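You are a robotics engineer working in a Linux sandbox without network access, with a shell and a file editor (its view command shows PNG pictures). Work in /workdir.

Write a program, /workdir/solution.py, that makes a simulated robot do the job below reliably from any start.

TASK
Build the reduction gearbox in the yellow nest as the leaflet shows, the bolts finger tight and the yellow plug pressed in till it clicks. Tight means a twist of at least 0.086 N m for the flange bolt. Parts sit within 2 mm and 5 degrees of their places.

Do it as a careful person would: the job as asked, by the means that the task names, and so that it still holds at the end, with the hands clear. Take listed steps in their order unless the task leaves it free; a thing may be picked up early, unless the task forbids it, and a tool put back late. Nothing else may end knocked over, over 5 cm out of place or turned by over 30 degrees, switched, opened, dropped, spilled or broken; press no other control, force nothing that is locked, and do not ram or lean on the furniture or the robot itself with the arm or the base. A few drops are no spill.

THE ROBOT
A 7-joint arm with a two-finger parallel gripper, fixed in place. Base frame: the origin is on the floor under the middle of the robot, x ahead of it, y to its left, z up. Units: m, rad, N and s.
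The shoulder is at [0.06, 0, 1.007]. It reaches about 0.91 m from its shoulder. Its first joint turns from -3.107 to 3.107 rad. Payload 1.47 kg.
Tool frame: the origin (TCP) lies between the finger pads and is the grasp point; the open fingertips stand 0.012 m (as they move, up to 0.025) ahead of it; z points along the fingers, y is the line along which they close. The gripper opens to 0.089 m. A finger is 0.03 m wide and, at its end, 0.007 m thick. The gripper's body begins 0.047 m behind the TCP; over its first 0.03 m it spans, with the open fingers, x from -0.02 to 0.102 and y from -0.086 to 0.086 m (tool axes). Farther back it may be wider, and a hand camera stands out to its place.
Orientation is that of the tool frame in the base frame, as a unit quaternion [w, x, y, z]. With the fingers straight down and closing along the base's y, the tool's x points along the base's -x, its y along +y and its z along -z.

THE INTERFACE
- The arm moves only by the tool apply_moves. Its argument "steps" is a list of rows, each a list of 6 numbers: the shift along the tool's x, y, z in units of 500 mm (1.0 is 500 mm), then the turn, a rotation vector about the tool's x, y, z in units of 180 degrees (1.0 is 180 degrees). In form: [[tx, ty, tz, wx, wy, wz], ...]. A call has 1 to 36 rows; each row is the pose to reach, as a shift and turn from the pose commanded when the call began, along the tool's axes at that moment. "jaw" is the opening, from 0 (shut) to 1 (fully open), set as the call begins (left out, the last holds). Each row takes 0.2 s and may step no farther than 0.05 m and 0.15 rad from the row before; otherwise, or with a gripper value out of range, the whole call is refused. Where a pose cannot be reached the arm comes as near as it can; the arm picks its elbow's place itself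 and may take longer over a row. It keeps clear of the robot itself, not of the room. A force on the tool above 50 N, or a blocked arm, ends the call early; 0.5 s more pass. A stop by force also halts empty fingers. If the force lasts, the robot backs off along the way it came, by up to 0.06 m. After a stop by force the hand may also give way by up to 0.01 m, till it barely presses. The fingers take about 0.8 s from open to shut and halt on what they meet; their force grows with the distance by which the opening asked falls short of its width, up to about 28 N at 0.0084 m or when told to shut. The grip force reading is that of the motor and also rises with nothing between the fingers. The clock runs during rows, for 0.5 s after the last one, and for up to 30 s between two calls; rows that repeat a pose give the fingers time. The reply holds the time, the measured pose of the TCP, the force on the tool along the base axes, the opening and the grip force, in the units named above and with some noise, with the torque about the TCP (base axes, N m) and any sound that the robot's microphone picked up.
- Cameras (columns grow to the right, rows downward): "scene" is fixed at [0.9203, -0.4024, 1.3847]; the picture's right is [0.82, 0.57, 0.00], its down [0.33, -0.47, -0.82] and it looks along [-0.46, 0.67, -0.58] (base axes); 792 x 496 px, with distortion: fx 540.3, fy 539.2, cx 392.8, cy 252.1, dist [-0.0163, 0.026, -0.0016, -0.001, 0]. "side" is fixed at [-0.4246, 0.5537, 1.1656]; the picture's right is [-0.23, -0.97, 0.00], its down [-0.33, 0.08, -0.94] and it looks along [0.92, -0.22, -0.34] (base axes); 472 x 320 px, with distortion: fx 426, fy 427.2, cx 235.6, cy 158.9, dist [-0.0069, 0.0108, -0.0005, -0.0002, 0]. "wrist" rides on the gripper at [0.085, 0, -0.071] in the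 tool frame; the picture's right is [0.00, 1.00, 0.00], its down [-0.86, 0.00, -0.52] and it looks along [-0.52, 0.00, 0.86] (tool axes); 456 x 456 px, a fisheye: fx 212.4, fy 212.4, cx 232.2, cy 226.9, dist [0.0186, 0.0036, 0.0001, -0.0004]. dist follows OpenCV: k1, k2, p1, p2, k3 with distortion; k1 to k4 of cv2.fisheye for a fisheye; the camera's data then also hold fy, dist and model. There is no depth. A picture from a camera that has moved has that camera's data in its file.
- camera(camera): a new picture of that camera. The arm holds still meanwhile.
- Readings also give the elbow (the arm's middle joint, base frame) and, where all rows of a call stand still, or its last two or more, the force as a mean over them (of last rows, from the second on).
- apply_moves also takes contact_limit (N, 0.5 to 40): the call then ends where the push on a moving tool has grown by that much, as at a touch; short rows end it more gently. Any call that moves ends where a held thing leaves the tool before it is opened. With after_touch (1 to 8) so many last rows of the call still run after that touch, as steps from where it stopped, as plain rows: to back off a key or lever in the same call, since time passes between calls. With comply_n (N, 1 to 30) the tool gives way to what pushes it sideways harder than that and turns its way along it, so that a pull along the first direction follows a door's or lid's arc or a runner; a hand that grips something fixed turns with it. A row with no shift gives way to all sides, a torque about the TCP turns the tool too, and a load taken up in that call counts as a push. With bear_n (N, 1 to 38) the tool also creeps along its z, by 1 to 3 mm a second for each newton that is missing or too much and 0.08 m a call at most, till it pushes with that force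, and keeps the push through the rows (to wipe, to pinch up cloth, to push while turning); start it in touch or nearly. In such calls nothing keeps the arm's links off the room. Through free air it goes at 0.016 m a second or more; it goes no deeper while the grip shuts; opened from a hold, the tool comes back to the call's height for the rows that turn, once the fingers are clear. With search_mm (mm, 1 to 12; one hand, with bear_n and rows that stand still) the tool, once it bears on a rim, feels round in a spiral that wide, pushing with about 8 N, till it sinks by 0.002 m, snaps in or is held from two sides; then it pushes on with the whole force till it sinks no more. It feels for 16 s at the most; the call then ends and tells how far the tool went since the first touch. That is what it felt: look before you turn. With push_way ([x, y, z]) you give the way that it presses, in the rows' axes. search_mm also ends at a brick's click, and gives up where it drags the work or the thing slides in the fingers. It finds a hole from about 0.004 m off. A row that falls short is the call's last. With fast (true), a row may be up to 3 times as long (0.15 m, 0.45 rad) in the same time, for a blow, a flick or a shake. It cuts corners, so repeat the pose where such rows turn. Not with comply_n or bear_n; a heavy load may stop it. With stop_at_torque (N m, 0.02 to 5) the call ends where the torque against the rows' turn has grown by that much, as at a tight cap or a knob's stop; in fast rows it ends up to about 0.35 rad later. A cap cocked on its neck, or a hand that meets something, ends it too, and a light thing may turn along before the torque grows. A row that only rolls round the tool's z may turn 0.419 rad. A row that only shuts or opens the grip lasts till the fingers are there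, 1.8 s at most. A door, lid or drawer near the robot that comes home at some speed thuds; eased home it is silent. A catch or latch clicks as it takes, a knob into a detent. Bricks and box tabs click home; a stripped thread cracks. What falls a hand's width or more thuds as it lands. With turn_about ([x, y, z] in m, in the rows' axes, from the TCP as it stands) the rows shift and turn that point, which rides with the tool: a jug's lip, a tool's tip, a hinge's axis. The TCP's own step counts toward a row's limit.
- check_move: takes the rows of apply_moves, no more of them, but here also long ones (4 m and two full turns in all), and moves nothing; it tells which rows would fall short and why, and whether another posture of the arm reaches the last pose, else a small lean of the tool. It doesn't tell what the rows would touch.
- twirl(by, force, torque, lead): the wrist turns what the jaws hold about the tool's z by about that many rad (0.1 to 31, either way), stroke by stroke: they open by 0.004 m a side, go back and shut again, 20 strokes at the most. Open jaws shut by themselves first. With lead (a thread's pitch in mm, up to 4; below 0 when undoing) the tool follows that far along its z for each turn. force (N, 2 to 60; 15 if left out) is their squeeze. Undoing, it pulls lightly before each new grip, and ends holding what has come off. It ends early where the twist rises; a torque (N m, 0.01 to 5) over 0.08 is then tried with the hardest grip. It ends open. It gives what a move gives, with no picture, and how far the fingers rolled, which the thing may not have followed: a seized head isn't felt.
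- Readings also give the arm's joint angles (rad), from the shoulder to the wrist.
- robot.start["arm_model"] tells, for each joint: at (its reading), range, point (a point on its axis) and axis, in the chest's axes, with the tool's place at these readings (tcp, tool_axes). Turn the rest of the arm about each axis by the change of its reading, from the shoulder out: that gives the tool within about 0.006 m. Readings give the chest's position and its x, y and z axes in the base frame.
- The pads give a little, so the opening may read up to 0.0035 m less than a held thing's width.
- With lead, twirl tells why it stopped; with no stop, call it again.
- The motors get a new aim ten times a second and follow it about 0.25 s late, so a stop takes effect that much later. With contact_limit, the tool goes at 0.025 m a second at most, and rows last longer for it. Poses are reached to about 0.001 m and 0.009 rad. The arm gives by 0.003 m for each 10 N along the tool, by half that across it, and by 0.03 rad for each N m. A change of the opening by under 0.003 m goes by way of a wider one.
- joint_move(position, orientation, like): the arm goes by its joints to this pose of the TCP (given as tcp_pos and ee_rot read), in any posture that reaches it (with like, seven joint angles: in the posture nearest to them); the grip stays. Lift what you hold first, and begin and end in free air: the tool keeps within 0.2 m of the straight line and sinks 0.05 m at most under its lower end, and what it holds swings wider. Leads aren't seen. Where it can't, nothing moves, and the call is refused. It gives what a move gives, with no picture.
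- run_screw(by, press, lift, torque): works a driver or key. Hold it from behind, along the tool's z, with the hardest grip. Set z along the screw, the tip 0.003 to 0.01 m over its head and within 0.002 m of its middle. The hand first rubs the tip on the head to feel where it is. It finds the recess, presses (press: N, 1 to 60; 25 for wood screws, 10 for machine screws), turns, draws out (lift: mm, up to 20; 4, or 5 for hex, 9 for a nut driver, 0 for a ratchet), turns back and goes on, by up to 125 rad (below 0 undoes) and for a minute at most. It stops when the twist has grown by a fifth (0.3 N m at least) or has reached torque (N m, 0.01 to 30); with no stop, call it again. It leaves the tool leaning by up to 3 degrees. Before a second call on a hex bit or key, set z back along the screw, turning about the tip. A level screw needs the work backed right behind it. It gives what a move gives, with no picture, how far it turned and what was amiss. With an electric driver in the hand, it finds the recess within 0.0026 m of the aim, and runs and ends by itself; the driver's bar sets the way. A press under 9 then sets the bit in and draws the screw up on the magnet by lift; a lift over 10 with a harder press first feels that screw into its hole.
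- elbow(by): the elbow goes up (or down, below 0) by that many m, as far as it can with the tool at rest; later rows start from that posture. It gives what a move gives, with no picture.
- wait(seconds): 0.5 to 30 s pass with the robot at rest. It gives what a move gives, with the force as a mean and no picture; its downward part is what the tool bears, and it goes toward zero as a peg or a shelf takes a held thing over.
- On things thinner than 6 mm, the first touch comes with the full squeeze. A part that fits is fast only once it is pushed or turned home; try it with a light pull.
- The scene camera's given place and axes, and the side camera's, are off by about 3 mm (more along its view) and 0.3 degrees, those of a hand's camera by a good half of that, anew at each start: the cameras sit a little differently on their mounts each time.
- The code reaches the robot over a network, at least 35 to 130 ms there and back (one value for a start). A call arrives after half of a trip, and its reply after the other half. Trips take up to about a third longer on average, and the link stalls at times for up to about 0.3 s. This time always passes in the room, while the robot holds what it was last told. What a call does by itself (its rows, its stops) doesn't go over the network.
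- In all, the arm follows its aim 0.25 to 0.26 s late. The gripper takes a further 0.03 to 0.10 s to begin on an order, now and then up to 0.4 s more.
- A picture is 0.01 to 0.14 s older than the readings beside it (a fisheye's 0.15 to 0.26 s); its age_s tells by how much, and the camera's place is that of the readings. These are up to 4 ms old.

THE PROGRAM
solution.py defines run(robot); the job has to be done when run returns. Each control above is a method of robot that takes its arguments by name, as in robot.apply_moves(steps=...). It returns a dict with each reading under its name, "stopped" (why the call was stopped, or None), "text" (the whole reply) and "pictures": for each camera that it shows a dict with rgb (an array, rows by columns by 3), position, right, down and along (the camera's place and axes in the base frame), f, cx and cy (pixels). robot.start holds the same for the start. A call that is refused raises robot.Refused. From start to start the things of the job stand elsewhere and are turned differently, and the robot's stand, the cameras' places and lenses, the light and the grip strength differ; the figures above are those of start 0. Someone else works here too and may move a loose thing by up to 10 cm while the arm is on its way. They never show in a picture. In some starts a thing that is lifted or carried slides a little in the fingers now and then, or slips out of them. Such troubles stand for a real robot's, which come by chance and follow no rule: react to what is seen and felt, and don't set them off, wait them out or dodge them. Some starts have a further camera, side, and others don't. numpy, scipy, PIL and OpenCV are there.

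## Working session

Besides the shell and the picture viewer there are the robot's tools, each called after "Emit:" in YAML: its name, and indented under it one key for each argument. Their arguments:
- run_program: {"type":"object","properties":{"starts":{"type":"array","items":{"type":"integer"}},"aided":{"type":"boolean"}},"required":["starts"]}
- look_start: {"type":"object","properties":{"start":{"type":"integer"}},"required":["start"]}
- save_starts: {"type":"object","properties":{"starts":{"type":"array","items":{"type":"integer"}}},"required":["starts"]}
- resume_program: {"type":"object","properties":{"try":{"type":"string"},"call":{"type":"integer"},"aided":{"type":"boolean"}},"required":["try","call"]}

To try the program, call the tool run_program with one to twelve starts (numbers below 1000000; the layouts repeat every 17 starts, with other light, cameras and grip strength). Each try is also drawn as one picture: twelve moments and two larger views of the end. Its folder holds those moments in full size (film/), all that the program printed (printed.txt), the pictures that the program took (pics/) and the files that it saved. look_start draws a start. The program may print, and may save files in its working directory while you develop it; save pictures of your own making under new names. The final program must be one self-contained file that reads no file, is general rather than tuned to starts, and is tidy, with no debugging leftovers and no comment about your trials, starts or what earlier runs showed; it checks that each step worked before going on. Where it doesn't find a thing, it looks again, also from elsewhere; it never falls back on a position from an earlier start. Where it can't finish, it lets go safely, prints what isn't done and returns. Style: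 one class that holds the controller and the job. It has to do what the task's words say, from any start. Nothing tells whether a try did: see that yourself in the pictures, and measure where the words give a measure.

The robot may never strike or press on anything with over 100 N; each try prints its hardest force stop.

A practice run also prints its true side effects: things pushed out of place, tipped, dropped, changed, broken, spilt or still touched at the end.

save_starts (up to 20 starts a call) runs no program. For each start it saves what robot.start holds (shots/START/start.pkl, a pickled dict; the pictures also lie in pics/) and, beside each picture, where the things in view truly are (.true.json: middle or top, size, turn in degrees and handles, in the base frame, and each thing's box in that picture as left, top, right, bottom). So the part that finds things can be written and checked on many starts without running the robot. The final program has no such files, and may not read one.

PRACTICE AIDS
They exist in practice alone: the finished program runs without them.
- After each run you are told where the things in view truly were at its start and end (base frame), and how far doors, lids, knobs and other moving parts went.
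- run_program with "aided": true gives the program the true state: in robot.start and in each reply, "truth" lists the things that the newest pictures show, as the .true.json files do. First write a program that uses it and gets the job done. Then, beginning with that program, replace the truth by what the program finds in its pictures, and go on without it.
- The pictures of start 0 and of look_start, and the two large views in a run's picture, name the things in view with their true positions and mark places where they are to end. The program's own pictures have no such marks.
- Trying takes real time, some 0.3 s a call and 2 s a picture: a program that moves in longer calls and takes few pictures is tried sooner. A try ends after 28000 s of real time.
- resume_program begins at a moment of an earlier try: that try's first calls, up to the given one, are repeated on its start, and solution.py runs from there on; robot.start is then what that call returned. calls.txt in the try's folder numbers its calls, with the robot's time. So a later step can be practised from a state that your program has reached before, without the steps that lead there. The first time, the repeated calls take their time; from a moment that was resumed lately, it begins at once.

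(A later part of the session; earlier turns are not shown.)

```bash
cd /workdir; wc -l src/*.py; cat src/c_vision.py
```

```text
   305 src/a_base.py
   125 src/b_parts.py
   405 src/c_vision.py
   198 src/d_arm.py
   319 src/e_planning.py
   500 src/f_job.py
   105 src/z_shim.py
  1957 total


# --------------------------------------------------------------- seeing parts

TABLE_TINT = np.array([-0.18, -0.15])     # log(red / green) and log(blue / green) of the table
FIXTURES = [SimpleNamespace(pose=np.eye(4), shape=np.array([(*cylinder, HOLE)], np.float32)) for cylinder in
            posts(POSTS, 7.2, NEST_TOP, POST_TOP - 1) + posts([(155.5, 31), (368.5, 31)], 4.5, 21, PLATE_TOP)
            + posts([(317, 19)], 7, 21, PLATE_TOP) + [(x, y, radius + 0.5, z - 1, z) for x, y, z, radius in MARKS]]


def ramp(value, start, end):
    return ((value - start) / (end - start)).clip(0, 1)


def disc(radius):
    return cv2.getStructuringElement(cv2.MORPH_ELLIPSE, (2 * radius + 1,) * 2)


def covered_by(view, things, margin):
    """Mask of the pixels that the things cover, widened by a margin."""
    mask = np.zeros_like(view.mask)
    for thing in things:
        rows, columns, _, _, _ = silhouette(view, thing)
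        mask[rows, columns] = 1
    return cv2.dilate(mask, disc(margin))


def find_leaflet(views):
    """The rectangle that the leaflet's stand takes up: where no view shows the green table."""
    step = 2.0
    x, y = np.meshgrid(np.arange(-400, 400, step), np.arange(50, 300, step))
    green = np.zeros(x.shape, np.float32)
    for view in views:
        pixels = project(view, np.dstack([x, y, 0 * x]))
        logs = np.log(sample(view.lens["rgb"], pixels) + 6.0)
        green = np.maximum(green, ramp(logs[..., 1] - logs[..., 0], 0.05, 0.11) * sample(view.mask, pixels))
    border, width = 6, int(LEAFLET_WIDTH / step)
    pattern = np.ones((50, width + 2 * border), np.float32)
    pattern[border:, border:-border] = -1
    _, _, _, (column, row) = cv2.minMaxLoc(cv2.matchTemplate(green.astype(np.float32), pattern, cv2.TM_CCORR))
    left, front = float(x[0, column + border]), float(y[row + border, 0])
    return left - 4, front - 4, left + LEAFLET_WIDTH + 2, TABLE[3] + 5.0


def backgrounds(view, stand):
    """Masks of the plain surfaces (table, nest, plate and the two side tables) and of the nest's label."""
    directions = view.rays @ view.pose[:3, :3].T.astype(np.float32)
    slopes = directions[..., :2] / np.minimum(directions[..., 2:], -1e-3)
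    east, north, above = (float(value) for value in view.pose[:3, 3])

    def within(rectangle, *heights):
        return np.any([inside(rectangle, east + slopes[..., 0] * (z - above), north + slopes[..., 1] * (z - above))
                       for z in map(float, heights)], 0)

    left, front, right, back = TABLE
    leaflet = np.any([within((stand[0], stand[1] + z / LEAFLET_SLOPE, *stand[2:]), z)
                      for z in np.arange(0, min(LEAFLET_TOP, above - 1), 12.0).tolist()], 0)
    plate = within(PLATE, *np.linspace(0, PLATE_TOP, 5))
    nest = within(NEST, *np.linspace(0, NEST_TOP, 4))
    masks = [within(TABLE, 0) & ~plate & ~nest, within(NEST, NEST_TOP) & ~plate, within(PLATE, PLATE_TOP),
             within((left - 200, front, left - 7, back), 0), within((right + 7, front, right + 200, back), 0) & ~plate]
    return [cv2.erode((mask & ~leaflet).astype(np.uint8), disc(2)) > 0 for mask in masks], within(LABEL, NEST_TOP)


def add_cues(view, stand, known):
    """Rates each pixel, per colour, from -1 (plain surface) over 0 (can't tell) to 1 or more (a part)."""
    logs = np.log(cv2.GaussianBlur(view.lens["rgb"].astype(np.float32), (0, 0), 0.5) + 6)
    tint, light = logs[..., ::2] - logs[..., 1:2], logs.mean(2)
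    usable = (view.mask > 0) & (covered_by(view, FIXTURES, 1) == 0)
    bare = usable & (covered_by(view, known, 2) == 0)
    odd, level, rated = np.zeros_like(light), np.zeros_like(light), np.zeros_like(usable)
    balance, table_light = np.zeros(2, np.float32), np.median(light[usable])
    surfaces, label = backgrounds(view, stand)
    for index, mask in enumerate(surfaces):
        if (mask & bare).sum() < 100:
            continue
        usual_tint, usual_light = np.median(tint[mask & bare], 0), np.median(light[mask & bare])
        tolerance = 0.65 if index == 1 else 0.03 + 0.26 * np.linalg.norm(usual_tint)      # the nest glares
        odd[mask] = np.linalg.norm(tint[mask] - usual_tint, axis=1) / tolerance
        level[mask] = light[mask] - usual_light
        rated |= mask & usable
        if index == 0:
            balance, table_light = (usual_tint - TABLE_TINT).astype(np.float32), usual_light
    plain = (rated & bare & (odd < 0.6) & (abs(level) < 0.45)).astype(np.float32)
    level -= cv2.blur(level * plain, (41, 41)) / (cv2.blur(plain, (41, 41)) + 0.02)
    level[surfaces[2]] *= 1.8                                 # the plate is very even
    level[label], odd[label] = 0.7 * level[label].clip(None, 0), 0
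    presence = (2 * ramp(np.sqrt(odd ** 2 + (level / 0.33) ** 2), 0.45, 1.45) - 1) * rated
    red, blue = np.moveaxis(tint - balance, 2, 0)
    dark, golden = ramp(np.minimum(level, light - table_light), -0.3, -0.8), ramp(blue, -0.22, -0.38)
    ruddy = ramp(red, 0.12, 0.24) * (1 - golden)
    steel = 1 - (0.9 * golden * (1 - dark) + 0.6 * ruddy) * ~surfaces[1]           # steel mirrors the nest
    likeness = [steel, 1.4 * dark - 0.1, 0.3 + 0.9 * golden, 1.6 * ramp(blue, -0.45, -0.85) - 0.1,
                0.3 + 1.7 * ruddy, steel]
    view.cues = np.stack([np.where(presence > 0, presence * like, presence) for like in likeness]
                         + [0 * presence, presence]).astype(np.float32)


def without(view, things):
    """The view with all evidence of these things taken out."""
    keep = covered_by(view, things, 2) == 0
    if keep[view.mask > 0].all():
        return view
    return SimpleNamespace(**{**vars(view), "cues": view.cues * keep, "edges": view.edges * keep[..., None]})


def in_sight(view, points):
    """Which of the points neither the nest nor the plate hides."""
    eye, visible = view.pose[:3, 3], np.ones(len(points), bool)
    for slab, top in ((NEST, NEST_TOP), (PLATE, PLATE_TOP)):
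        x, y, _ = (points + (eye - points) * (top - points[:, 2:]) / (eye[2] - points[:, 2:])).T
        visible &= (points[:, 2] > top - 1) | ~inside(slab, x, y)
    return visible


def outline(view, thing, occluders):
    """The visible edges of the thing, as points and the short strokes that they stand for."""
    eye = apply(inverse(thing.pose), view.pose[:3, 3])
    spacing = 3.0 if thing.kind in CASTINGS else 2.0
    points, strokes, owners = [], [], []
    for index, (x, y, radius, bottom, top, _) in enumerate(thing.shape):
        around = ring(int(2 * np.pi * radius / spacing))
        for z in (bottom, top):
            points.append((x, y, z) + radius * around)
            strokes.append(spacing * np.cross(UP, around))
        towards = eye[:2] - (x, y)
        heights = np.arange(bottom + spacing / 2, top, spacing)[:, None]
        for side in (-1, 1):
            angle = bearing_of(towards) + side * np.arccos(min(1, radius / np.hypot(*towards)))
            points.append((x + radius * np.cos(angle), y + radius * np.sin(angle), 0) + heights * UP)
            strokes.append(spacing * UP + 0 * heights)
        owners += [index] * (2 * len(around) + 2 * len(heights))
    points, strokes, owner = np.vstack(points), np.vstack(strokes), thing.shape[owners]
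    x, y, radius, bottom, top, colour = thing.shape.T
    merged = (np.hypot(points[:, :1] - x, points[:, 1:2] - y) < radius - 0.05) & (owner[:, 5:] == colour) \
        & (points[:, 2:] >= bottom) & (points[:, 2:] <= top)
    points, strokes = apply(thing.pose, points[~merged.any(1)]), strokes[~merged.any(1)] @ thing.pose[:3, :3].T
    sight = points - view.pose[:3, 3]
    distance = np.linalg.norm(sight, axis=1)
    visible = (sample(view.edges, project(view, points))[:, 2] > 0.99) & in_sight(view, points)
    for other in [thing, *occluders]:
        visible &= distance_to(other, view.pose[:3, 3], sight / distance[:, None])[0] > distance - 0.8
    return points[visible], strokes[visible]


def nearest_views(views, point, count):
    """The views, so many at most, that show this point from closest."""
    showing = [view for view in views if sample(view.mask, project(view, point[None]))[0]
               and (point - view.pose[:3, 3]) @ view.pose[:3, 2] > 0]
    return sorted(showing, key=lambda view: np.linalg.norm(view.pose[:3, 3] - point))[:count]


def probes_for(view, thing, occluders, coloured):
    """Points on the thing at which to ask the view for edges and for colour."""
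    points, strokes = outline(view, thing, occluders)
    if len(points) < 3:
        return None
    lengths = np.hypot(*np.array(project(view, points + strokes / 2)) - project(view, points - strokes / 2))
    rows, columns, patch, colours, size = silhouette(view, thing, 300)
    colours[~in_sight(view, patch)] = HOLE
    rated = (view.cues[-1, rows, columns] != 0) & (colours != HOLE) if coloured else np.zeros(len(rows), bool)
    return SimpleNamespace(view=view, points=np.vstack([points, patch] if coloured else [points]).astype(np.float32),
                           normals=(edge_normals(view, points, strokes) * lengths[:, None]).astype(np.float32),
                           colours=colours, size=size, area=size * rated.sum(), edge=lengths.sum())


def evidence(probes, motions):
    """For each motion of the probed thing, how many pixels agree in colour and how many in edges."""
    area, edge = np.zeros(len(motions)), np.zeros(len(motions))
    for probe in probes:
        view, count = probe.view, len(probe.normals)
        matrix = (inverse(view.pose) @ motions).astype(np.float32)
        local = matrix[:, :3, :3] @ probe.points.T + matrix[:, :3, 3:]
        u, v = distort(view.lens, local[:, 0], local[:, 1], local[:, 2])
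        edge += sample(view.edges, (u[:, :count], v[:, :count]))[..., :2].reshape(len(u), -1) @ probe.normals.ravel()
        if len(probe.points) > count:
            rows, columns = view.mask.shape
            pixels = u[:, count:], v[:, count:].clip(0, rows - 1) + rows * probe.colours
            area += probe.size * sample(view.cues.reshape(-1, columns), pixels).sum(1)
    return area, edge


def fit(views, thing, spread, axes=None, occluders=(), colour_weight=1.0, trials=60, passes=2):
    """Moves the thing to where the views show it best.

    spread is how far it may be off, as a shift along and a turn about each of the axes.
    The result carries a score, and how well colour and edges agree (1 is fully).
    """
    random = np.random.default_rng(0)
    spread = np.array(spread, float)
    for _ in range(passes):
        probes = list(filter(None, (probes_for(view, thing, occluders, colour_weight > 0) for view in views)))
        pivot = np.eye(4) if axes is None else axes.copy()
        pivot[:3, 3] = thing.centre
        best, deviation = np.zeros(6), spread
        for _ in range(5):
            steps = best + deviation * random.standard_normal((trials, 6)) * (np.arange(trials) > 0)[:, None]
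            motions = np.tile(np.eye(4), (trials, 1, 1))
            motions[:, :3, :3], motions[:, :3, 3] = Rotation.from_rotvec(steps[:, 3:]).as_matrix(), steps[:, :3]
            motions = pivot @ motions @ inverse(pivot)
            area, edge = evidence(probes, motions)
            order = np.argsort(-colour_weight * area - 2 * edge, kind="stable")
            best = steps[order[0]]
            deviation = 0.2 * deviation + 0.8 * np.sqrt(((steps[order[1:7]] - best) ** 2).mean(0))
        thing, spread = moved(thing, motions[order[0]]), spread / 3
    thing.area, thing.edge = sum(probe.area for probe in probes) + 1e-6, sum(probe.edge for probe in probes) + 1e-6
    thing.colour, thing.edges = area[order[0]] / thing.area, edge[order[0]] / thing.edge
    thing.score = colour_weight * thing.area * (thing.colour - 0.25) + 2 * thing.edge * (thing.edges - 0.15)
    return thing


def surface_points(kind, spacing):
    """Points all over a part, with their colours."""
    points, colours = [], []
    for x, y, radius, bottom, top, colour in SHAPES[kind]:
        for z in np.linspace(bottom, top, int((top - bottom) / spacing) + 2):
            for circle in np.arange(radius, 0, -spacing) if z in (bottom, top) else [radius]:
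                points.append((x, y, z) + circle * ring(max(3, int(2 * np.pi * circle / spacing))))
                colours += [colour] * len(points[-1])
    return np.vstack(points), np.array(colours)


@lru_cache(None)
def body_points(kind):
    return surface_points(kind, 8.0 if kind in CASTINGS else 3.0)[0]


def resting_poses(kind):
    """The ways a part may rest at the origin of a level surface."""
    if kind in CASTINGS:
        return [turned((0, 0, 0), yaw) for yaw in np.radians(np.arange(0, 360, 10))]
    poses = [np.eye(4)]
    if kind == "drive shaft":
        poses.append(pose((0, 0, -11.7)))                     # in its hole in the plate
    if kind.endswith("shaft"):
        poses.append(pose((0, 0, 12)))                        # on top of a flat part
    if kind in ("plug", "bolt"):
        poses.append(pose((0, 0, length_of(kind)), (np.pi, 0, 0)))
    if kind in ON_ITS_SIDE:
        poses += [turned((0, 0, 0), yaw) @ on_its_side(kind) for yaw in np.radians(np.arange(0, 360, 15))]
    return poses


def templates(kind):
    """Resting poses, with points inside the part in each, their colours, and its volume."""
    random = np.random.default_rng(0)
    x, y, radius, bottom, top, colour = SHAPES[kind].T
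    low, high = np.array([(x - radius).min(), (y - radius).min(), 0]), \
        np.array([(x + radius).max(), (y + radius).max(), top.max()])
    points = random.uniform(low, high, (1500, 3))
    within = (np.hypot(points[:, :1] - x, points[:, 1:2] - y) < radius) & (points[:, 2:] > bottom) \
        & (points[:, 2:] < top)
    colours = colour[(within * np.arange(len(x))).argmax(1)].astype(int)
    solid = np.flatnonzero(within.any(1) & (colours != HOLE))
    chosen = solid[:120 if kind in CASTINGS else 60]
    poses = resting_poses(kind)
    return poses, np.array([apply(place, points[chosen]) for place in poses]), colours[chosen], \
        np.prod(high - low) * len(solid) / len(points)


TEMPLATES = {kind: templates(kind) for kind in SHAPES}


def occupancy(views, points, channels):
    """How strongly the views agree that these points lie inside something, for each channel of cues."""
    total, weight = 0.0, 0.5
    for view in views:
        pixels = project(view, points)
        nearness = np.minimum(2, 280.0 ** 2 / ((points - view.pose[:3, 3].astype(np.float32)) ** 2).sum(-1))
        cues = np.stack([sample(view.cues[channel], pixels) for channel in [-1, *channels]])
        total = total + nearness * (cues[1:] + 0.5 * cues[1:].clip(None, 0))
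        weight = weight + nearness * abs(cues[0])
    return total / weight


def guesses(views, spot, kinds, step):
    """For each kind, its likeliest upright and other resting poses that would cover the spot."""
    rise = 5.0
    span = int(max(map(extent_of, kinds), default=0) * 2 / step) + 8
    line = np.arange(-span, span + 1) * step
    z, y, x = np.meshgrid(np.arange(2.5, 100, rise), line + spot[1], line + spot[0], indexing="ij")
    volume = occupancy(views, np.stack([x, y, z], -1).astype(np.float32), [*range(RED + 1)])[[*range(RED + 1), STEEL]]
    found = []
    for kind in kinds:
        poses, points, colours, size = TEMPLATES[kind]
        near = int(extent_of(kind) / step) + 2
        rows, columns = np.mgrid[-near:near + 1, -near:near + 1].reshape(2, -1)
        seeds = np.column_stack([spot[0] + columns * step, spot[1] + rows * step, 0 * rows])
        seeds[:, 2] = support_height(seeds[:, 0], seeds[:, 1])
        rated = []
        for place, inner in zip(poses, points):
            cells = np.round(inner[:, :2] / step).astype(int)
            covering = np.ones((2 * span + 1,) * 2, np.uint8)
            covering[span - cells[:, 1], span - cells[:, 0]] = 0
            covering = cv2.distanceTransform(covering, cv2.DIST_L2, 3)[span + rows, span + columns] * step < 10
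            layers = ((seeds[covering, 2:] + inner[:, 2]) / rise).astype(int).clip(0, len(z) - 1)
            means = volume[colours, layers, span + rows[covering, None] + cells[:, 1],
                           span + columns[covering, None] + cells[:, 0]].mean(1)
            east, north, _ = seeds[covering][means >= means.max() - 0.02].mean(0)
            thing = part(kind, pose((east, north, support_height(east, north))) @ place)
            thing.score = size * means.max().clip(0) ** 2
            if means.max() > 0.12:
                rated.append(thing)
        distinct = []
        for thing in sorted(rated, key=lambda thing: (thing.tilt > 0.1, -thing.score)):
            if all(np.linalg.norm(rotvec_of(inverse(thing.pose) @ other.pose)) > 0.8
                   or thing.tilt + other.tilt < 0.1 and kind not in CASTINGS for other in distinct) \
                    and sum(other.tilt > 0.1 or kind in CASTINGS for other in distinct) < 2 + (kind in CASTINGS):
                distinct.append(thing)
        found += distinct
    return found


def freedom(thing, shift):
    """How a resting part may be off from where it was thought to be."""
    upright = abs(thing.pose[2, 2]) > 0.9 and thing.kind not in CASTINGS
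    return shift, shift, 0, 0, 0, 0 if upright else 1.5 * shift / extent_of(thing.kind)


def unexplained(views):
    """A map of the bench that is high where something stands on it, with its x and y."""
    x, y = np.meshgrid(np.arange(TABLE[0] - 60, TABLE[2] + 60, 3.0), np.arange(TABLE[1], TABLE[3], 3.0))
    points = np.array([np.dstack([x, y, support_height(x, y) + z]) for z in (6, 17)], np.float32)
    strength = cv2.GaussianBlur(occupancy(views, points, [-1])[0].max(0).clip(0), (0, 0), 2.0)
    return (strength + cv2.GaussianBlur(strength, (0, 0), 6.0)) * np.where(abs(x) > TABLE[2] + 15, 0.25, 1), x, y


def merit(thing):
    return thing.edges + 0.3 * min(thing.colour, 1)


def identify(views, spot, kinds):
    """The part that best explains what the views show at the spot, or None."""
    rivals = guesses(views, spot, [kind for kind in kinds if kind in CASTINGS], 6.0) \
        + guesses(views, spot, [kind for kind in kinds if kind not in CASTINGS], 3.0)
    rivals.sort(key=lambda thing: -thing.score * (3 if thing.tilt < 0.1 else 1))
    for count, shown, shift in ((10, 3, 2.5), (3, 5, 1.0)):
        rivals = [fit(views[:shown], thing, freedom(thing, shift), passes=1) for thing in rivals[:count]]
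        rivals.sort(key=lambda thing: -thing.score)
    if not rivals or rivals[0].score < 200:
        return None
    best = rivals[0]
    if best.edges < 0.4:                                      # it may lean on something
        leaning = fit(views, best, (2, 2, 2, 0.1, 0.1, 0.05), trials=200)
        best = leaning if leaning.score > 1.15 * best.score else best
    return best if best.colour > 0.3 and merit(best) > 0.38 else None


def detect(views, known, wanted):
    """Finds loose parts, at most as many of each kind as wanted, beside the known ones."""
    def short_of(things):
        return [kind for kind in wanted if sum(thing.kind == kind for thing in things) < wanted[kind]]

    found = []
    for any_number in (True, False):
        bare, barren = [without(view, known + found) for view in views], []
        strength, x, y = unexplained(bare)
        while short_of(found) and len(barren) < 12:
            for spot in barren:
                strength[np.hypot(x - spot[0], y - spot[1]) < 16] = 0
            peak = strength.argmax()
            if strength.flat[peak] < 0.1:
                break
            spot = np.array([x.flat[peak], y.flat[peak], 10])
            near = nearest_views(bare, spot, 5)
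            kinds = [kind for kind in wanted if kind in short_of(found)
                     or any_number and wanted[kind] and kind not in CASTINGS]
            thing = identify(near, spot, kinds) if near else None
            if thing is None:
                barren.append(spot)
                continue
            found.append(thing)
            for index, view in enumerate(bare):
                bare[index] = without(view, [thing])
            strength, x, y = unexplained(bare)
        found = [thing for kind in wanted for thing in
                 sorted((thing for thing in found if thing.kind == kind), key=merit, reverse=True)[:wanted[kind]]]
        if not short_of(found):
            break
    return found


def stray_guesses(views, built, relief, kind):
    """The likeliest poses of a part that has fallen onto the gearbox."""
    views, rivals = nearest_views(views, built[-1].centre, 5), []
    motions = np.array([pose((x, y, 0)) for x in range(-84, 85, 4) for y in range(-52, 53, 4)])
    for place in resting_poses(kind):
        thing = part(kind, raised(place, built[-1].centre[2]))
        motions[:, 2, 3] = 0
        motions[:, 2, 3] = sunk(relief[:1], motions @ thing.pose, body_points(kind))[0] - 2
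        area, edge = evidence(filter(None, (probes_for(view, thing, (), True) for view in views[:4])), motions)
        score = (area + 2 * edge) * (1 if thing.tilt > 0.1 else 1.3)
        for _ in range(1 if thing.tilt > 0.1 else 5):
            best = score.argmax()
            rivals.append((score[best], moved(thing, motions[best])))
            score[np.linalg.norm((motions - motions[best])[:, :2, 3], axis=1) < 12] = -np.inf
    rivals = [fit(views, thing, (3, 3, 4, 0.2, 0.2, 0.1), occluders=built[1:], trials=200)
              for _, thing in sorted(rivals, key=lambda rival: -rival[0])[:8]]
    return [thing for thing in rivals if not any(coincide(thing, other) for other in built)]


def find_stray(views, built, relief, kind):
    """A list of the part of this kind that has fallen onto the gearbox, if there is one."""
    guesses = sorted(stray_guesses(views, built, relief, kind), key=lambda thing: -thing.score)
    return [thing for thing in guesses if thing.edges > 0.35 and thing.colour > 0.55][:1]
```

```bash
cd /workdir; cat src/f_job.py
```

```text
# -------------------------------------------------------------------- the job

# Where the wrist camera looks at the bench from: x, y, height, and heading and pitch in degrees.
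LOOKOUTS = [(-420, -50, 280, 30, 0), (-200, -170, 230, 30, 0), (20, -170, 270, 30, 0), (250, 0, 240, 20, 10),
            (360, 60, 270, -90, -15), (130, 30, 230, -90, 0), (-120, 30, 270, -90, -15), (-330, 60, 230, -90, 0),
            (-250, 0, 270, 160, 10), (0, -170, 230, 150, 0), (220, -170, 270, 150, 0), (440, -50, 240, 150, 0)]
LOOKOUT_SHIFTS = [(0, 0, 0, 0, 0), (60, 25, -15, 20, 0), (-60, -25, 20, -20, 0)]
CRUISE = 150.0                            # the empty hand passes over any part at this height
BOLT_LEAD, BOLT_TWIST = 1.25, 0.15        # mm a turn, and N m
TIGHT_FOOT = 20.0                         # the height of a tight bolt's tip in the case
ATTEMPTS = 9                              # for each step


def lookout(arm, x, y, z, heading, pitch):
    """The tool's pose for a lookout, as near to it as the arm gets."""
    position = np.array([x, y, z], float)
    azimuth = bearing_of(position - arm.shoulder)
    offset = wrap(np.radians(heading) - azimuth)
    orientation = facing(azimuth + np.copysign(max(abs(offset), 0.5), offset), -np.radians(pitch))
    tool = pose(position) @ orientation @ pose(-CAMERA_MOUNT[:3, 3])
    while stretch(arm, tool) > REACH:
        tool[:2, 3] -= 10 * np.array([np.cos(azimuth), np.sin(azimuth)])
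    return tool


class GearboxBuilder:
    """Drives the arm and builds the gearbox. A setback raises RuntimeError and leads to a new look round."""

    def __init__(self, robot):
        self.robot, self.reading = robot, robot.start
        self.bench = np.eye(4)                    # the bench frame in the base frame
        self.aim = self.tool                      # the commanded pose
        self.mount, self.rays = CAMERA_MOUNT, fisheye_rays(robot.start["pictures"]["wrist"])
        self.stand = (-290, 100, 290, TABLE[3])   # wherever the leaflet stands, it is within this
        self.bare = bare_relief(self.stand)
        self.site = SimpleNamespace(arm=arm_in(self.bench, robot.start), relief=self.bare, failed=[])
        self.case = pose((0, 0, NEST_TOP))
        self.loose, self.built = [], []
        self.held = None                          # the move under way, while its part is in the hand
        self.handled = set()                      # the kinds of part that have been in the hand
        self.tours, self.clicked = 0, False

    # ------------------------------------------------------------- moving

    @property
    def tool(self):
        turn = Rotation.from_quat(np.roll(self.reading["ee_rot"], -1)).as_rotvec()
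        return inverse(self.bench) @ pose(1000 * np.array(self.reading["tcp_pos"]), turn)

    @property
    def width(self):
        return 1000 * self.reading["width"]

    @property
    def carried(self):
        """The pose of the part in the hand."""
        return self.tool @ inverse(self.held.hold.tool)

    def call(self, control, aim=None, **arguments):
        """Runs a control that is to end at the aim, if it has one, and tells whether it got there."""
        try:
            self.reading = control(**arguments)
        except self.robot.Refused as refusal:
            print(f"The robot refused a move: {refusal}.")
            return False
        arrived = aim is not None and not self.reading["stopped"] and "out of reach" not in self.reading["text"]
        self.aim = aim if arrived else self.tool
        self.clicked |= "snap" in self.reading["text"]
        if self.held and (self.width < 2.5 or "left the tool" in self.reading["text"]):
            name, self.held = self.held.thing.kind, None
            raise RuntimeError(f"the {name} slipped out of the fingers")
        return arrived

    def follow(self, poses, **options):
        """Moves through the poses, a row each, and tells whether it got to the last."""
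        while poses:
            offsets = [inverse(self.aim) @ goal for goal in poses[:36]]
            offsets = list(takewhile(lambda offset: np.linalg.norm(rotvec_of(offset)) < 2.9, offsets))
            rows = [[*(offset[:3, 3] / 500).tolist(), *(rotvec_of(offset) / np.pi).tolist()] for offset in offsets]
            if not self.call(self.robot.apply_moves, poses[len(rows) - 1], steps=rows, **options):
                return False
            poses = poses[len(rows):]
        return True

    def jump(self, goal, angles):
        """Goes by the joints to a pose close by, in the posture nearest to these angles; tells whether it did."""
        target = self.bench @ goal
        orientation = np.roll(Rotation.from_matrix(target[:3, :3]).as_quat(), 1)
        return self.call(self.robot.joint_move, goal, position=(target[:3, 3] / 1000).tolist(),
                         orientation=orientation.tolist(), like=[float(angle) for angle in angles])

    def set_jaw(self, opening):
        self.follow([self.aim], jaw=float(opening / OPEN))

    def moving_points(self):
        """Points on the hand and on what it holds, in the tool frame."""
        if not self.held:
            return hand_points(0, 40, OPEN)
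        hold = self.held.hold
        return np.vstack([hand_points(hold.width), apply(inverse(hold.tool), body_points(self.held.thing.kind))])

    def travel(self, goal, **options):
        """Goes over everything to the goal, or as far down toward it as is safe at speed."""
        relief = with_things(self.site.relief, self.loose, LOOSE_HEADROOM)
        settled = self.reading["joint angles"][5] > 0         # else the wrist is bent over the wrong way
        for _ in range(3):
            if not settled:
                self.unwind()
            now, (then, _) = self.reading["joint angles"], posture(self.site.arm, goal)
            rough = (then[0] - now[0]) - (then[6] - now[6])
            turn = rough + wrap(swing_and_heading(goal)[1] - swing_and_heading(self.aim)[1] - rough)
            rows = route(self.site.arm, relief, self.aim, goal, turn, self.moving_points(), 0 if self.held else CRUISE)
            arrived = self.follow(rows, **options)
            if self.reading["stopped"]:
                break
            settled = self.settle()
            if arrived:
                return
        self.site.failed.append(goal)
        raise RuntimeError("the arm did not get where it was sent")

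    def settle(self):
        """Brings the elbow back on top, from where it wanders off on the way, and the tool exactly onto its aim.

        Tells whether it did; near the bench it does not if the tool would swing out meanwhile.
        """
        aim = self.aim
        if abs(self.reading["joint angles"][2]) > 0.3:
            self.call(self.robot.elbow, by=0.3)
        now = self.reading["joint angles"]
        usual = np.r_[posture(self.site.arm, aim)[0][:6], now[6]]
        swing = np.linalg.norm((kinematics(self.site.arm, (now + usual) / 2)[0] - aim)[:3, 3])
        return (swing < 45 or aim[2, 3] > 190) and self.jump(aim, usual)

    def unwind(self):
        """Takes an arm that has wound itself up back to its usual posture, high above the front of the bench."""
        self.rise(max(280 - self.aim[2, 3], 1))
        self.follow(line(self.aim, pose((0, min(-120 - self.aim[1, 3], 0), 0)) @ self.aim, 30))
        usual = posture(self.site.arm, lookout(self.site.arm, self.aim[0, 3], -170, 400, 30, 0))[0]
        for angles in np.linspace(self.reading["joint angles"], usual, 6)[1:]:
            self.jump(kinematics(self.site.arm, angles)[0], angles)

    def rise(self, height):
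        self.follow(line(self.aim, raised(self.aim, height), 16))

    def lower(self, goal, force=5.0, stride=5.0):
        """Goes slowly to the goal and tells whether it got there without meeting anything."""
        return self.follow(line(self.aim, goal, stride) + [goal], contact_limit=force)

    def bear(self, force, rows=4, **options):
        """Pushes straight down with this force."""
        self.call(self.robot.apply_moves, steps=[[0.0] * 6] * rows, bear_n=force,
                  push_way=(-self.aim[2, :3]).tolist(), **options)

    # ------------------------------------------------------------- seeing

    def snapshot(self):
        self.follow([self.aim] * 2)
        picture = self.robot.camera(camera="wrist")["pictures"]["wrist"]
        return make_view(picture, self.tool, self.width, self.mount, self.rays)

    def look(self):
        view = self.snapshot()
        add_cues(view, self.stand, self.loose + self.built)
        return view

    def tour(self):
        """Views of the whole bench, from other places than the last time."""
        shift, views = LOOKOUT_SHIFTS[self.tours % len(LOOKOUT_SHIFTS)], []
        self.tours += 1
        for place in np.add(LOOKOUTS, shift):
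            with suppress(RuntimeError):                      # a view from short of the lookout serves too
                self.travel(lookout(self.site.arm, *place), jaw=1.0)
            views.append(self.snapshot())
        return views

    def move_frame(self, change):
        self.bench, self.aim = self.bench @ change, inverse(change) @ self.aim
        self.site.arm = arm_in(self.bench, self.robot.start)

    def spot_nest(self):
        """Where any camera shows the nest; the arm swings aside if it hides it."""
        for swing in (0, 0.5, -1.0):
            if swing:
                about_shoulder = turned(self.site.arm.shoulder, swing) @ pose(-self.site.arm.shoulder)
                self.jump(raised(about_shoulder @ self.aim, 30), self.reading["joint angles"] + swing * np.eye(7)[0])
            for camera in sorted(self.robot.start["pictures"]):
                frame = find_nest(self.robot.camera(camera=camera)["pictures"][camera])
                if frame is not None:
                    return frame
        raise RuntimeError("no camera shows the yellow nest")

    def find_bench(self):
        """Measures the bench, the camera's mount and the leaflet's place, and finds the parts."""
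        self.move_frame(self.spot_nest())
        for _ in LOOKOUT_SHIFTS:
            views = self.tour()
            change, mount, agreeing = calibrate(views, CAMERA_MOUNT)
            if agreeing >= 20:
                break
        else:
            raise RuntimeError("the marks on the nest and the plate can't be made out")
        self.move_frame(change)
        self.mount = mount
        for view in views:
            view.pose = inverse(change) @ view.tool @ mount
        self.stand = find_leaflet(views)
        self.site.relief = self.bare = bare_relief(self.stand)
        self.survey(views)

    def survey(self, views):
        """Finds the parts that are still needed, on the bench or else on the gearbox."""
        for view in views:
            add_cues(view, self.stand, self.built)
        wanted = {kind: count - sum(thing.kind == kind for thing in self.built) for kind, count in COUNTS.items()}
        self.loose = detect(views, self.built, wanted)
        for kind, count in wanted.items():
            if self.built and kind in self.handled and sum(thing.kind == kind for thing in self.loose) < count:
                self.loose += find_stray(views, self.built, self.site.relief, kind)

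    def around(self, thing, distance):
        return [other for other in apart_from(self.loose + self.built, thing)
                if np.linalg.norm(other.centre - thing.centre) < distance + extent_of(other.kind)]

    def sight(self, view, thing):
        """A loose part's place, by this view and by what was known, or None if it is no longer there."""
        others = self.around(thing, 120)
        beneath = [other for other in self.built if covers(thing, other)]
        seen = fit([without(view, apart_from(others, *beneath))], thing, freedom(thing, 2.0), occluders=others)
        offset = inverse(thing.pose) @ seen.pose
        shift, turn = np.linalg.norm(seen.centre - thing.centre), np.linalg.norm(rotvec_of(offset))
        if max(shift, turn * extent_of(thing.kind)) > 5:
            return None
        if seen.edges < 0.33 and (seen.colour < 0.25 or merit(seen) < 0.3):
            return None
        return part(thing.kind, thing.pose @ pose(0.6 * offset[:3, 3], 0.6 * rotvec_of(offset)))

    def has_left(self, view, thing):
        """Whether the view plainly shows that a part is no longer at its place."""
        seen = fit([view], thing, freedom(thing, 1.0), occluders=self.around(thing, 120), trials=20, passes=1)
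        return seen.area > 120 and seen.colour < 0 and seen.edges < 0.25

    def measure_case(self, view):
        """Follows the case, which has some play in the nest, by its own outline or the cover's."""
        casting = [thing for thing in self.built if thing.kind in CASTINGS][-1]
        seen = fit([view], casting, (0.8, 0.8, 0, 0, 0, 0.012), occluders=self.around(casting, 120), colour_weight=0)
        if seen.edges > 0.2:
            motion = seen.pose @ inverse(casting.pose)
            self.case = motion @ self.case
            self.set_built([moved(thing, motion) for thing in self.built])

    def set_built(self, things):
        self.built = things
        self.site.relief = with_things(self.bare, things, FIXED_HEADROOM)

    # ----------------------------------------------------------- handling

    def pick(self, move):
        """Looks at the part from close by, grips it and checks its width."""
        hold, thing = move.hold, move.thing
        self.travel(raised(move.start @ hold.tool, 60), jaw=float(hold.approach / OPEN))
        view = self.look()
        seen, neighbours = self.sight(view, thing), apart_from(self.around(thing, 130), *self.built)
        if seen is None or any(self.has_left(view, other) for other in neighbours):
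            raise RuntimeError(f"the {thing.kind} or a part near it is not where it was")
        grasp = seen.pose @ inverse(thing.pose) @ move.start @ hold.tool
        self.follow(line(self.aim, raised(grasp, self.aim[2, 3] - grasp[2, 3]), 5))
        self.lower(grasp)
        if self.tool[2, 3] - grasp[2, 3] < 2.5:
            self.set_jaw(0)
            if abs(self.width + 1.5 - hold.width) < 4:
                off = inverse(grasp) @ self.tool                # the fingers centre the part along their line
                hold.tool = hold.tool @ pose(off[:3, 3] * (1, 0, 1), rotvec_of(off) * (0, 1, 0))
                self.loose, self.held = apart_from(self.loose, thing), move
                self.handled.add(thing.kind)
                return
            self.set_jaw(hold.approach)
        self.site.failed.append(grasp)
        raise RuntimeError(f"the {thing.kind} could not be gripped")

    def let_go(self):
        opening, self.held = self.held.hold.release, None
        self.set_jaw(opening)
        self.rise(max(70.0, sunk(self.site.relief[-1:], [self.aim], hand_points(opening))[0, 0]))

    def set_down(self, target):
        """Puts the held part on the table and checks that it stays there."""
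        thing, goal = part(self.held.thing.kind, target), target @ self.held.hold.tool
        self.travel(raised(goal, 20))
        if self.lower(raised(goal, 4), 3.0):
            self.lower(raised(goal, -1.5), 3.0, 1.5)
        self.loose.append(thing)
        self.let_go()
        seen = self.sight(self.look(), thing)
        if seen is None:
            raise RuntimeError(f"the {thing.kind} did not stay where it was put")
        self.loose[-1] = seen

    def shove(self, thing, start, end):
        """Slides a fallen part, which the fingers can't get round, out into the open."""
        self.site.failed.append(start)
        self.travel(raised(start, 60), jaw=0.0)
        if not self.has_left(self.look(), thing) and self.lower(start):
            self.lower(end)
            self.follow(line(self.aim, start, 3)[:1])

    def make_room(self, todo):
        """Shoves a cramped part for this step, or else returns a move that clears a neighbour away from it."""
        for thing in (thing for thing in self.loose if thing.kind == todo.kind and thing.tilt > 0.3):
            stroke = plan_shove(self.site, thing, apart_from(self.loose, thing))
            if stroke:
                self.shove(thing, *stroke)
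                raise RuntimeError(f"{todo.name} had to be shoved into the open")
            move = plan_clearing(self.site, thing, apart_from(self.loose, thing))
            if move:
                return move
        raise RuntimeError(f"{todo.name} is not to be seen, or lies where it can't be taken")

    def insert(self, todo, spin):
        """Feels the held part into its seat; returns how far short of it the part stopped."""
        for attempt in range(3):
            target = self.case @ spin
            goal = target @ self.held.hold.tool
            depth = sunk(self.site.relief[1:2], [target], body_points(todo.kind))[0, 0]
            self.travel(raised(goal, depth + 12))
            self.lower(raised(goal, depth + 1))
            self.lower(pose((*(target - self.carried)[:2, 3], -1.5)) @ goal)
            self.bear(todo.force)
            for _ in range(3):
                before = (self.carried - target)[2, 3]
                if before > 1.5 + todo.slack:
                    self.bear(10, search_mm=3 + attempt)
                gap = (self.carried - target)[2, 3]
                if gap > before - 1.5:
                    break
            if gap < min(6.5, 0.55 * depth):
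                return gap
            self.rise(depth - gap + 15)
            if self.built:
                self.measure_case(self.look())
        raise RuntimeError(f"{todo.name} does not go into its place")

    def feel_top(self, thing, span, force=0):
        """By how much a part in the gearbox stands too high, felt with the fingertips this far apart."""
        tool = pose((0, 0, np.ceil(length_of(thing.kind)) + fingertip(span))) @ facing(0)
        relief = with_things(self.bare, apart_from(self.built + self.loose, thing), FIXED_HEADROOM)
        places = spun(turned(thing.pose[:3, 3], rotvec_of(self.case)[2]), 2 if thing.kind != "dowel" else 12)
        found = best_place(self.site, relief, places, tool, (span,), slack=4.0)
        if found is None:
            raise RuntimeError(f"the {thing.kind} can't be reached to check it")
        goal = found[0] @ tool
        self.travel(raised(goal, 20), jaw=span / OPEN)
        self.lower(raised(goal, -4), 4.0, 3.0)
        if force and self.tool[2, 3] > goal[2, 3] - 2:
            self.bear(force, 8)
        excess = self.tool[2, 3] - goal[2, 3]
        self.rise(30)
        return excess

    def fetch(self, todo):
        """Picks up the part for a step, after any moves that have to come first, and returns its move."""
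        for _ in range(10):
            move, to_seat = next_move(self.site, self.loose, todo, self.case @ todo.seat)
            move = move or self.make_room(todo)
            self.pick(move)
            if to_seat:
                return move
            self.set_down(move.target)
        raise RuntimeError(f"{todo.name} can't be brought into a good position")

    def put_in(self, todo, move, spin):
        """Takes the held part to its seat and lets go; tells whether it surely went home."""
        try:
            self.clicked = False
            sure = self.insert(todo, spin) < 1.5 and (self.clicked or todo.kind != "plug")
            self.let_go()
            return sure
        except RuntimeError:
            if self.held or np.linalg.norm((self.tool @ inverse(move.hold.tool) - move.target)[:2, 3]) > 15:
                raise
        self.set_jaw(move.hold.release)                       # it slipped over its seat and may have gone in
        self.rise(70)
        return False

    def fit_part(self, todo):
        """Carries out one step of the leaflet and checks it. A part that fell into the seat is pressed home."""
        fallen = [thing for thing in self.loose if coincide(thing, part(todo.kind, self.case @ todo.seat))]
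        if fallen and self.built:
            self.loose, spin, move, sure = apart_from(self.loose, *fallen), todo.seat, None, False
        else:
            move = self.fetch(todo)
            spin = inverse(self.case) @ move.target
            sure = self.put_in(todo, move, spin)
        self.set_built(self.built + [part(todo.kind, self.case @ spin)])
        try:
            self.check_seated(todo, move, sure)
        except RuntimeError:
            self.set_built(self.built[:-1])
            raise

    def check_seated(self, todo, move, sure):
        """Checks the newest part by eye and, in doubt, by touch. One that is jammed is taken out again."""
        view = self.look()
        self.measure_case(view)
        thing = self.built[-1]
        seen = fit([view], thing, (0.5, 0.5, 0, 0, 0, 0), occluders=self.built[:-1], colour_weight=0, passes=1)
        if sure and seen.edges > 0.2:
            return
        excess = self.feel_top(thing, todo.span, 25 if todo.kind == "plug" else 15)
        if excess > 1.5 and move:
            grasp = raised(thing.pose @ move.hold.tool, excess + 1)
            self.travel(raised(grasp, 20), jaw=float(move.hold.release / OPEN))
            self.lower(grasp)
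            self.set_jaw(0)
            self.held = move if self.width > 2.5 else None
        if abs(excess) > 1.5:
            raise RuntimeError(f"{todo.name} does not sit right")

    def tighten(self, hole):
        """Twirls a bolt down till the twist rises, and checks that its head has come down."""
        def bolt_at(foot):
            return part("bolt", self.case @ pose((*hole, foot)))

        bolt = min(self.built, key=lambda thing: np.linalg.norm(thing.centre - bolt_at(TIGHT_FOOT).centre))
        self.set_built([bolt_at(TIGHT_FOOT) if thing is bolt else thing for thing in self.built])
        bolt = min(self.built, key=lambda thing: np.linalg.norm(thing.centre - bolt.centre))
        excess = self.feel_top(bolt, 0)
        tool = pose((0, 0, 63.5 + excess + fingertip(13))) @ facing(0)
        found = best_place(self.site, self.site.relief, spun(bolt.pose, 36), tool, (23,), slack=8.0)
        if found is None or excess < -2:
            raise RuntimeError("a bolt is not in its hole, or can't be reached")
        self.travel(raised(found[0] @ tool, 20), jaw=23 / OPEN)
        self.lower(found[0] @ tool)
        for _ in range(4):
            self.call(self.robot.twirl, by=31, lead=BOLT_LEAD, torque=BOLT_TWIST, force=15)
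            tight = "rose to the torque" in self.reading["text"]
            if tight or "hold nothing" in self.reading["text"]:
                break
        self.rise(50)
        self.measure_case(self.look())
        if not tight or self.feel_top(bolt_at(TIGHT_FOOT), 0) > 1.5:
            raise RuntimeError("a bolt did not come down tight")

    # ------------------------------------------------------ the whole job

    def free_hand(self):
        """Puts down what the hand holds, on a free spot or where it came from, and lifts the hand."""
        if self.held:
            thing, hold = self.held.thing, self.held.hold
            spots = standing_at(free_spots(self.site, self.loose, thing, radius_of(thing.kind)))
            found = len(spots) and best_place(self.site, with_things(self.site.relief, self.loose, LOOSE_HEADROOM),
                                              spots, hold.tool, (hold.release, hold.width))
            self.set_down(found[0] if found else self.held.start)
        self.rise(max(CRUISE - self.aim[2, 3], 1))

    def persist(self, action):
        """Repeats an action after setbacks, each time from a new look round."""
        for attempt in range(ATTEMPTS):
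            try:
                if attempt:
                    self.free_hand()
                    self.survey(self.tour())
                return action()
            except RuntimeError as setback:
                print(f"Setback: {setback}.")
                if attempt == ATTEMPTS - 1:
                    raise

    def leave(self):
        """Lets go of anything and takes the hand away from the gearbox."""
        with suppress(RuntimeError):
            self.free_hand()
        with suppress(RuntimeError):
            if self.held:
                self.lower(raised(self.aim, -max(self.carried[2, 3], 1)))
                self.let_go()
        with suppress(RuntimeError):
            if self.tours:
                self.travel(lookout(self.site.arm, 20, -130, 340, 30, 0), jaw=1.0)

    def build(self):
        fitting = [(f"fit {todo.name}", partial(self.fit_part, todo)) for todo in STEPS]
        tightening = [("tighten a bolt", partial(self.tighten, hole)) for hole in BOLT_HOLES]
        remaining = fitting[:-1] + tightening + fitting[-1:]
        try:
            self.find_bench()
            while remaining:
                self.persist(remaining[0][1])
                remaining.pop(0)
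        except RuntimeError as setback:
            print(f"Giving up, because {setback}. Not done: {', '.join(name for name, _ in remaining)}.")
        self.leave()
        if not remaining:
            print("The gearbox is built, with its bolts tight and its plug in.")


def run(robot):
    GearboxBuilder(robot).build()
```

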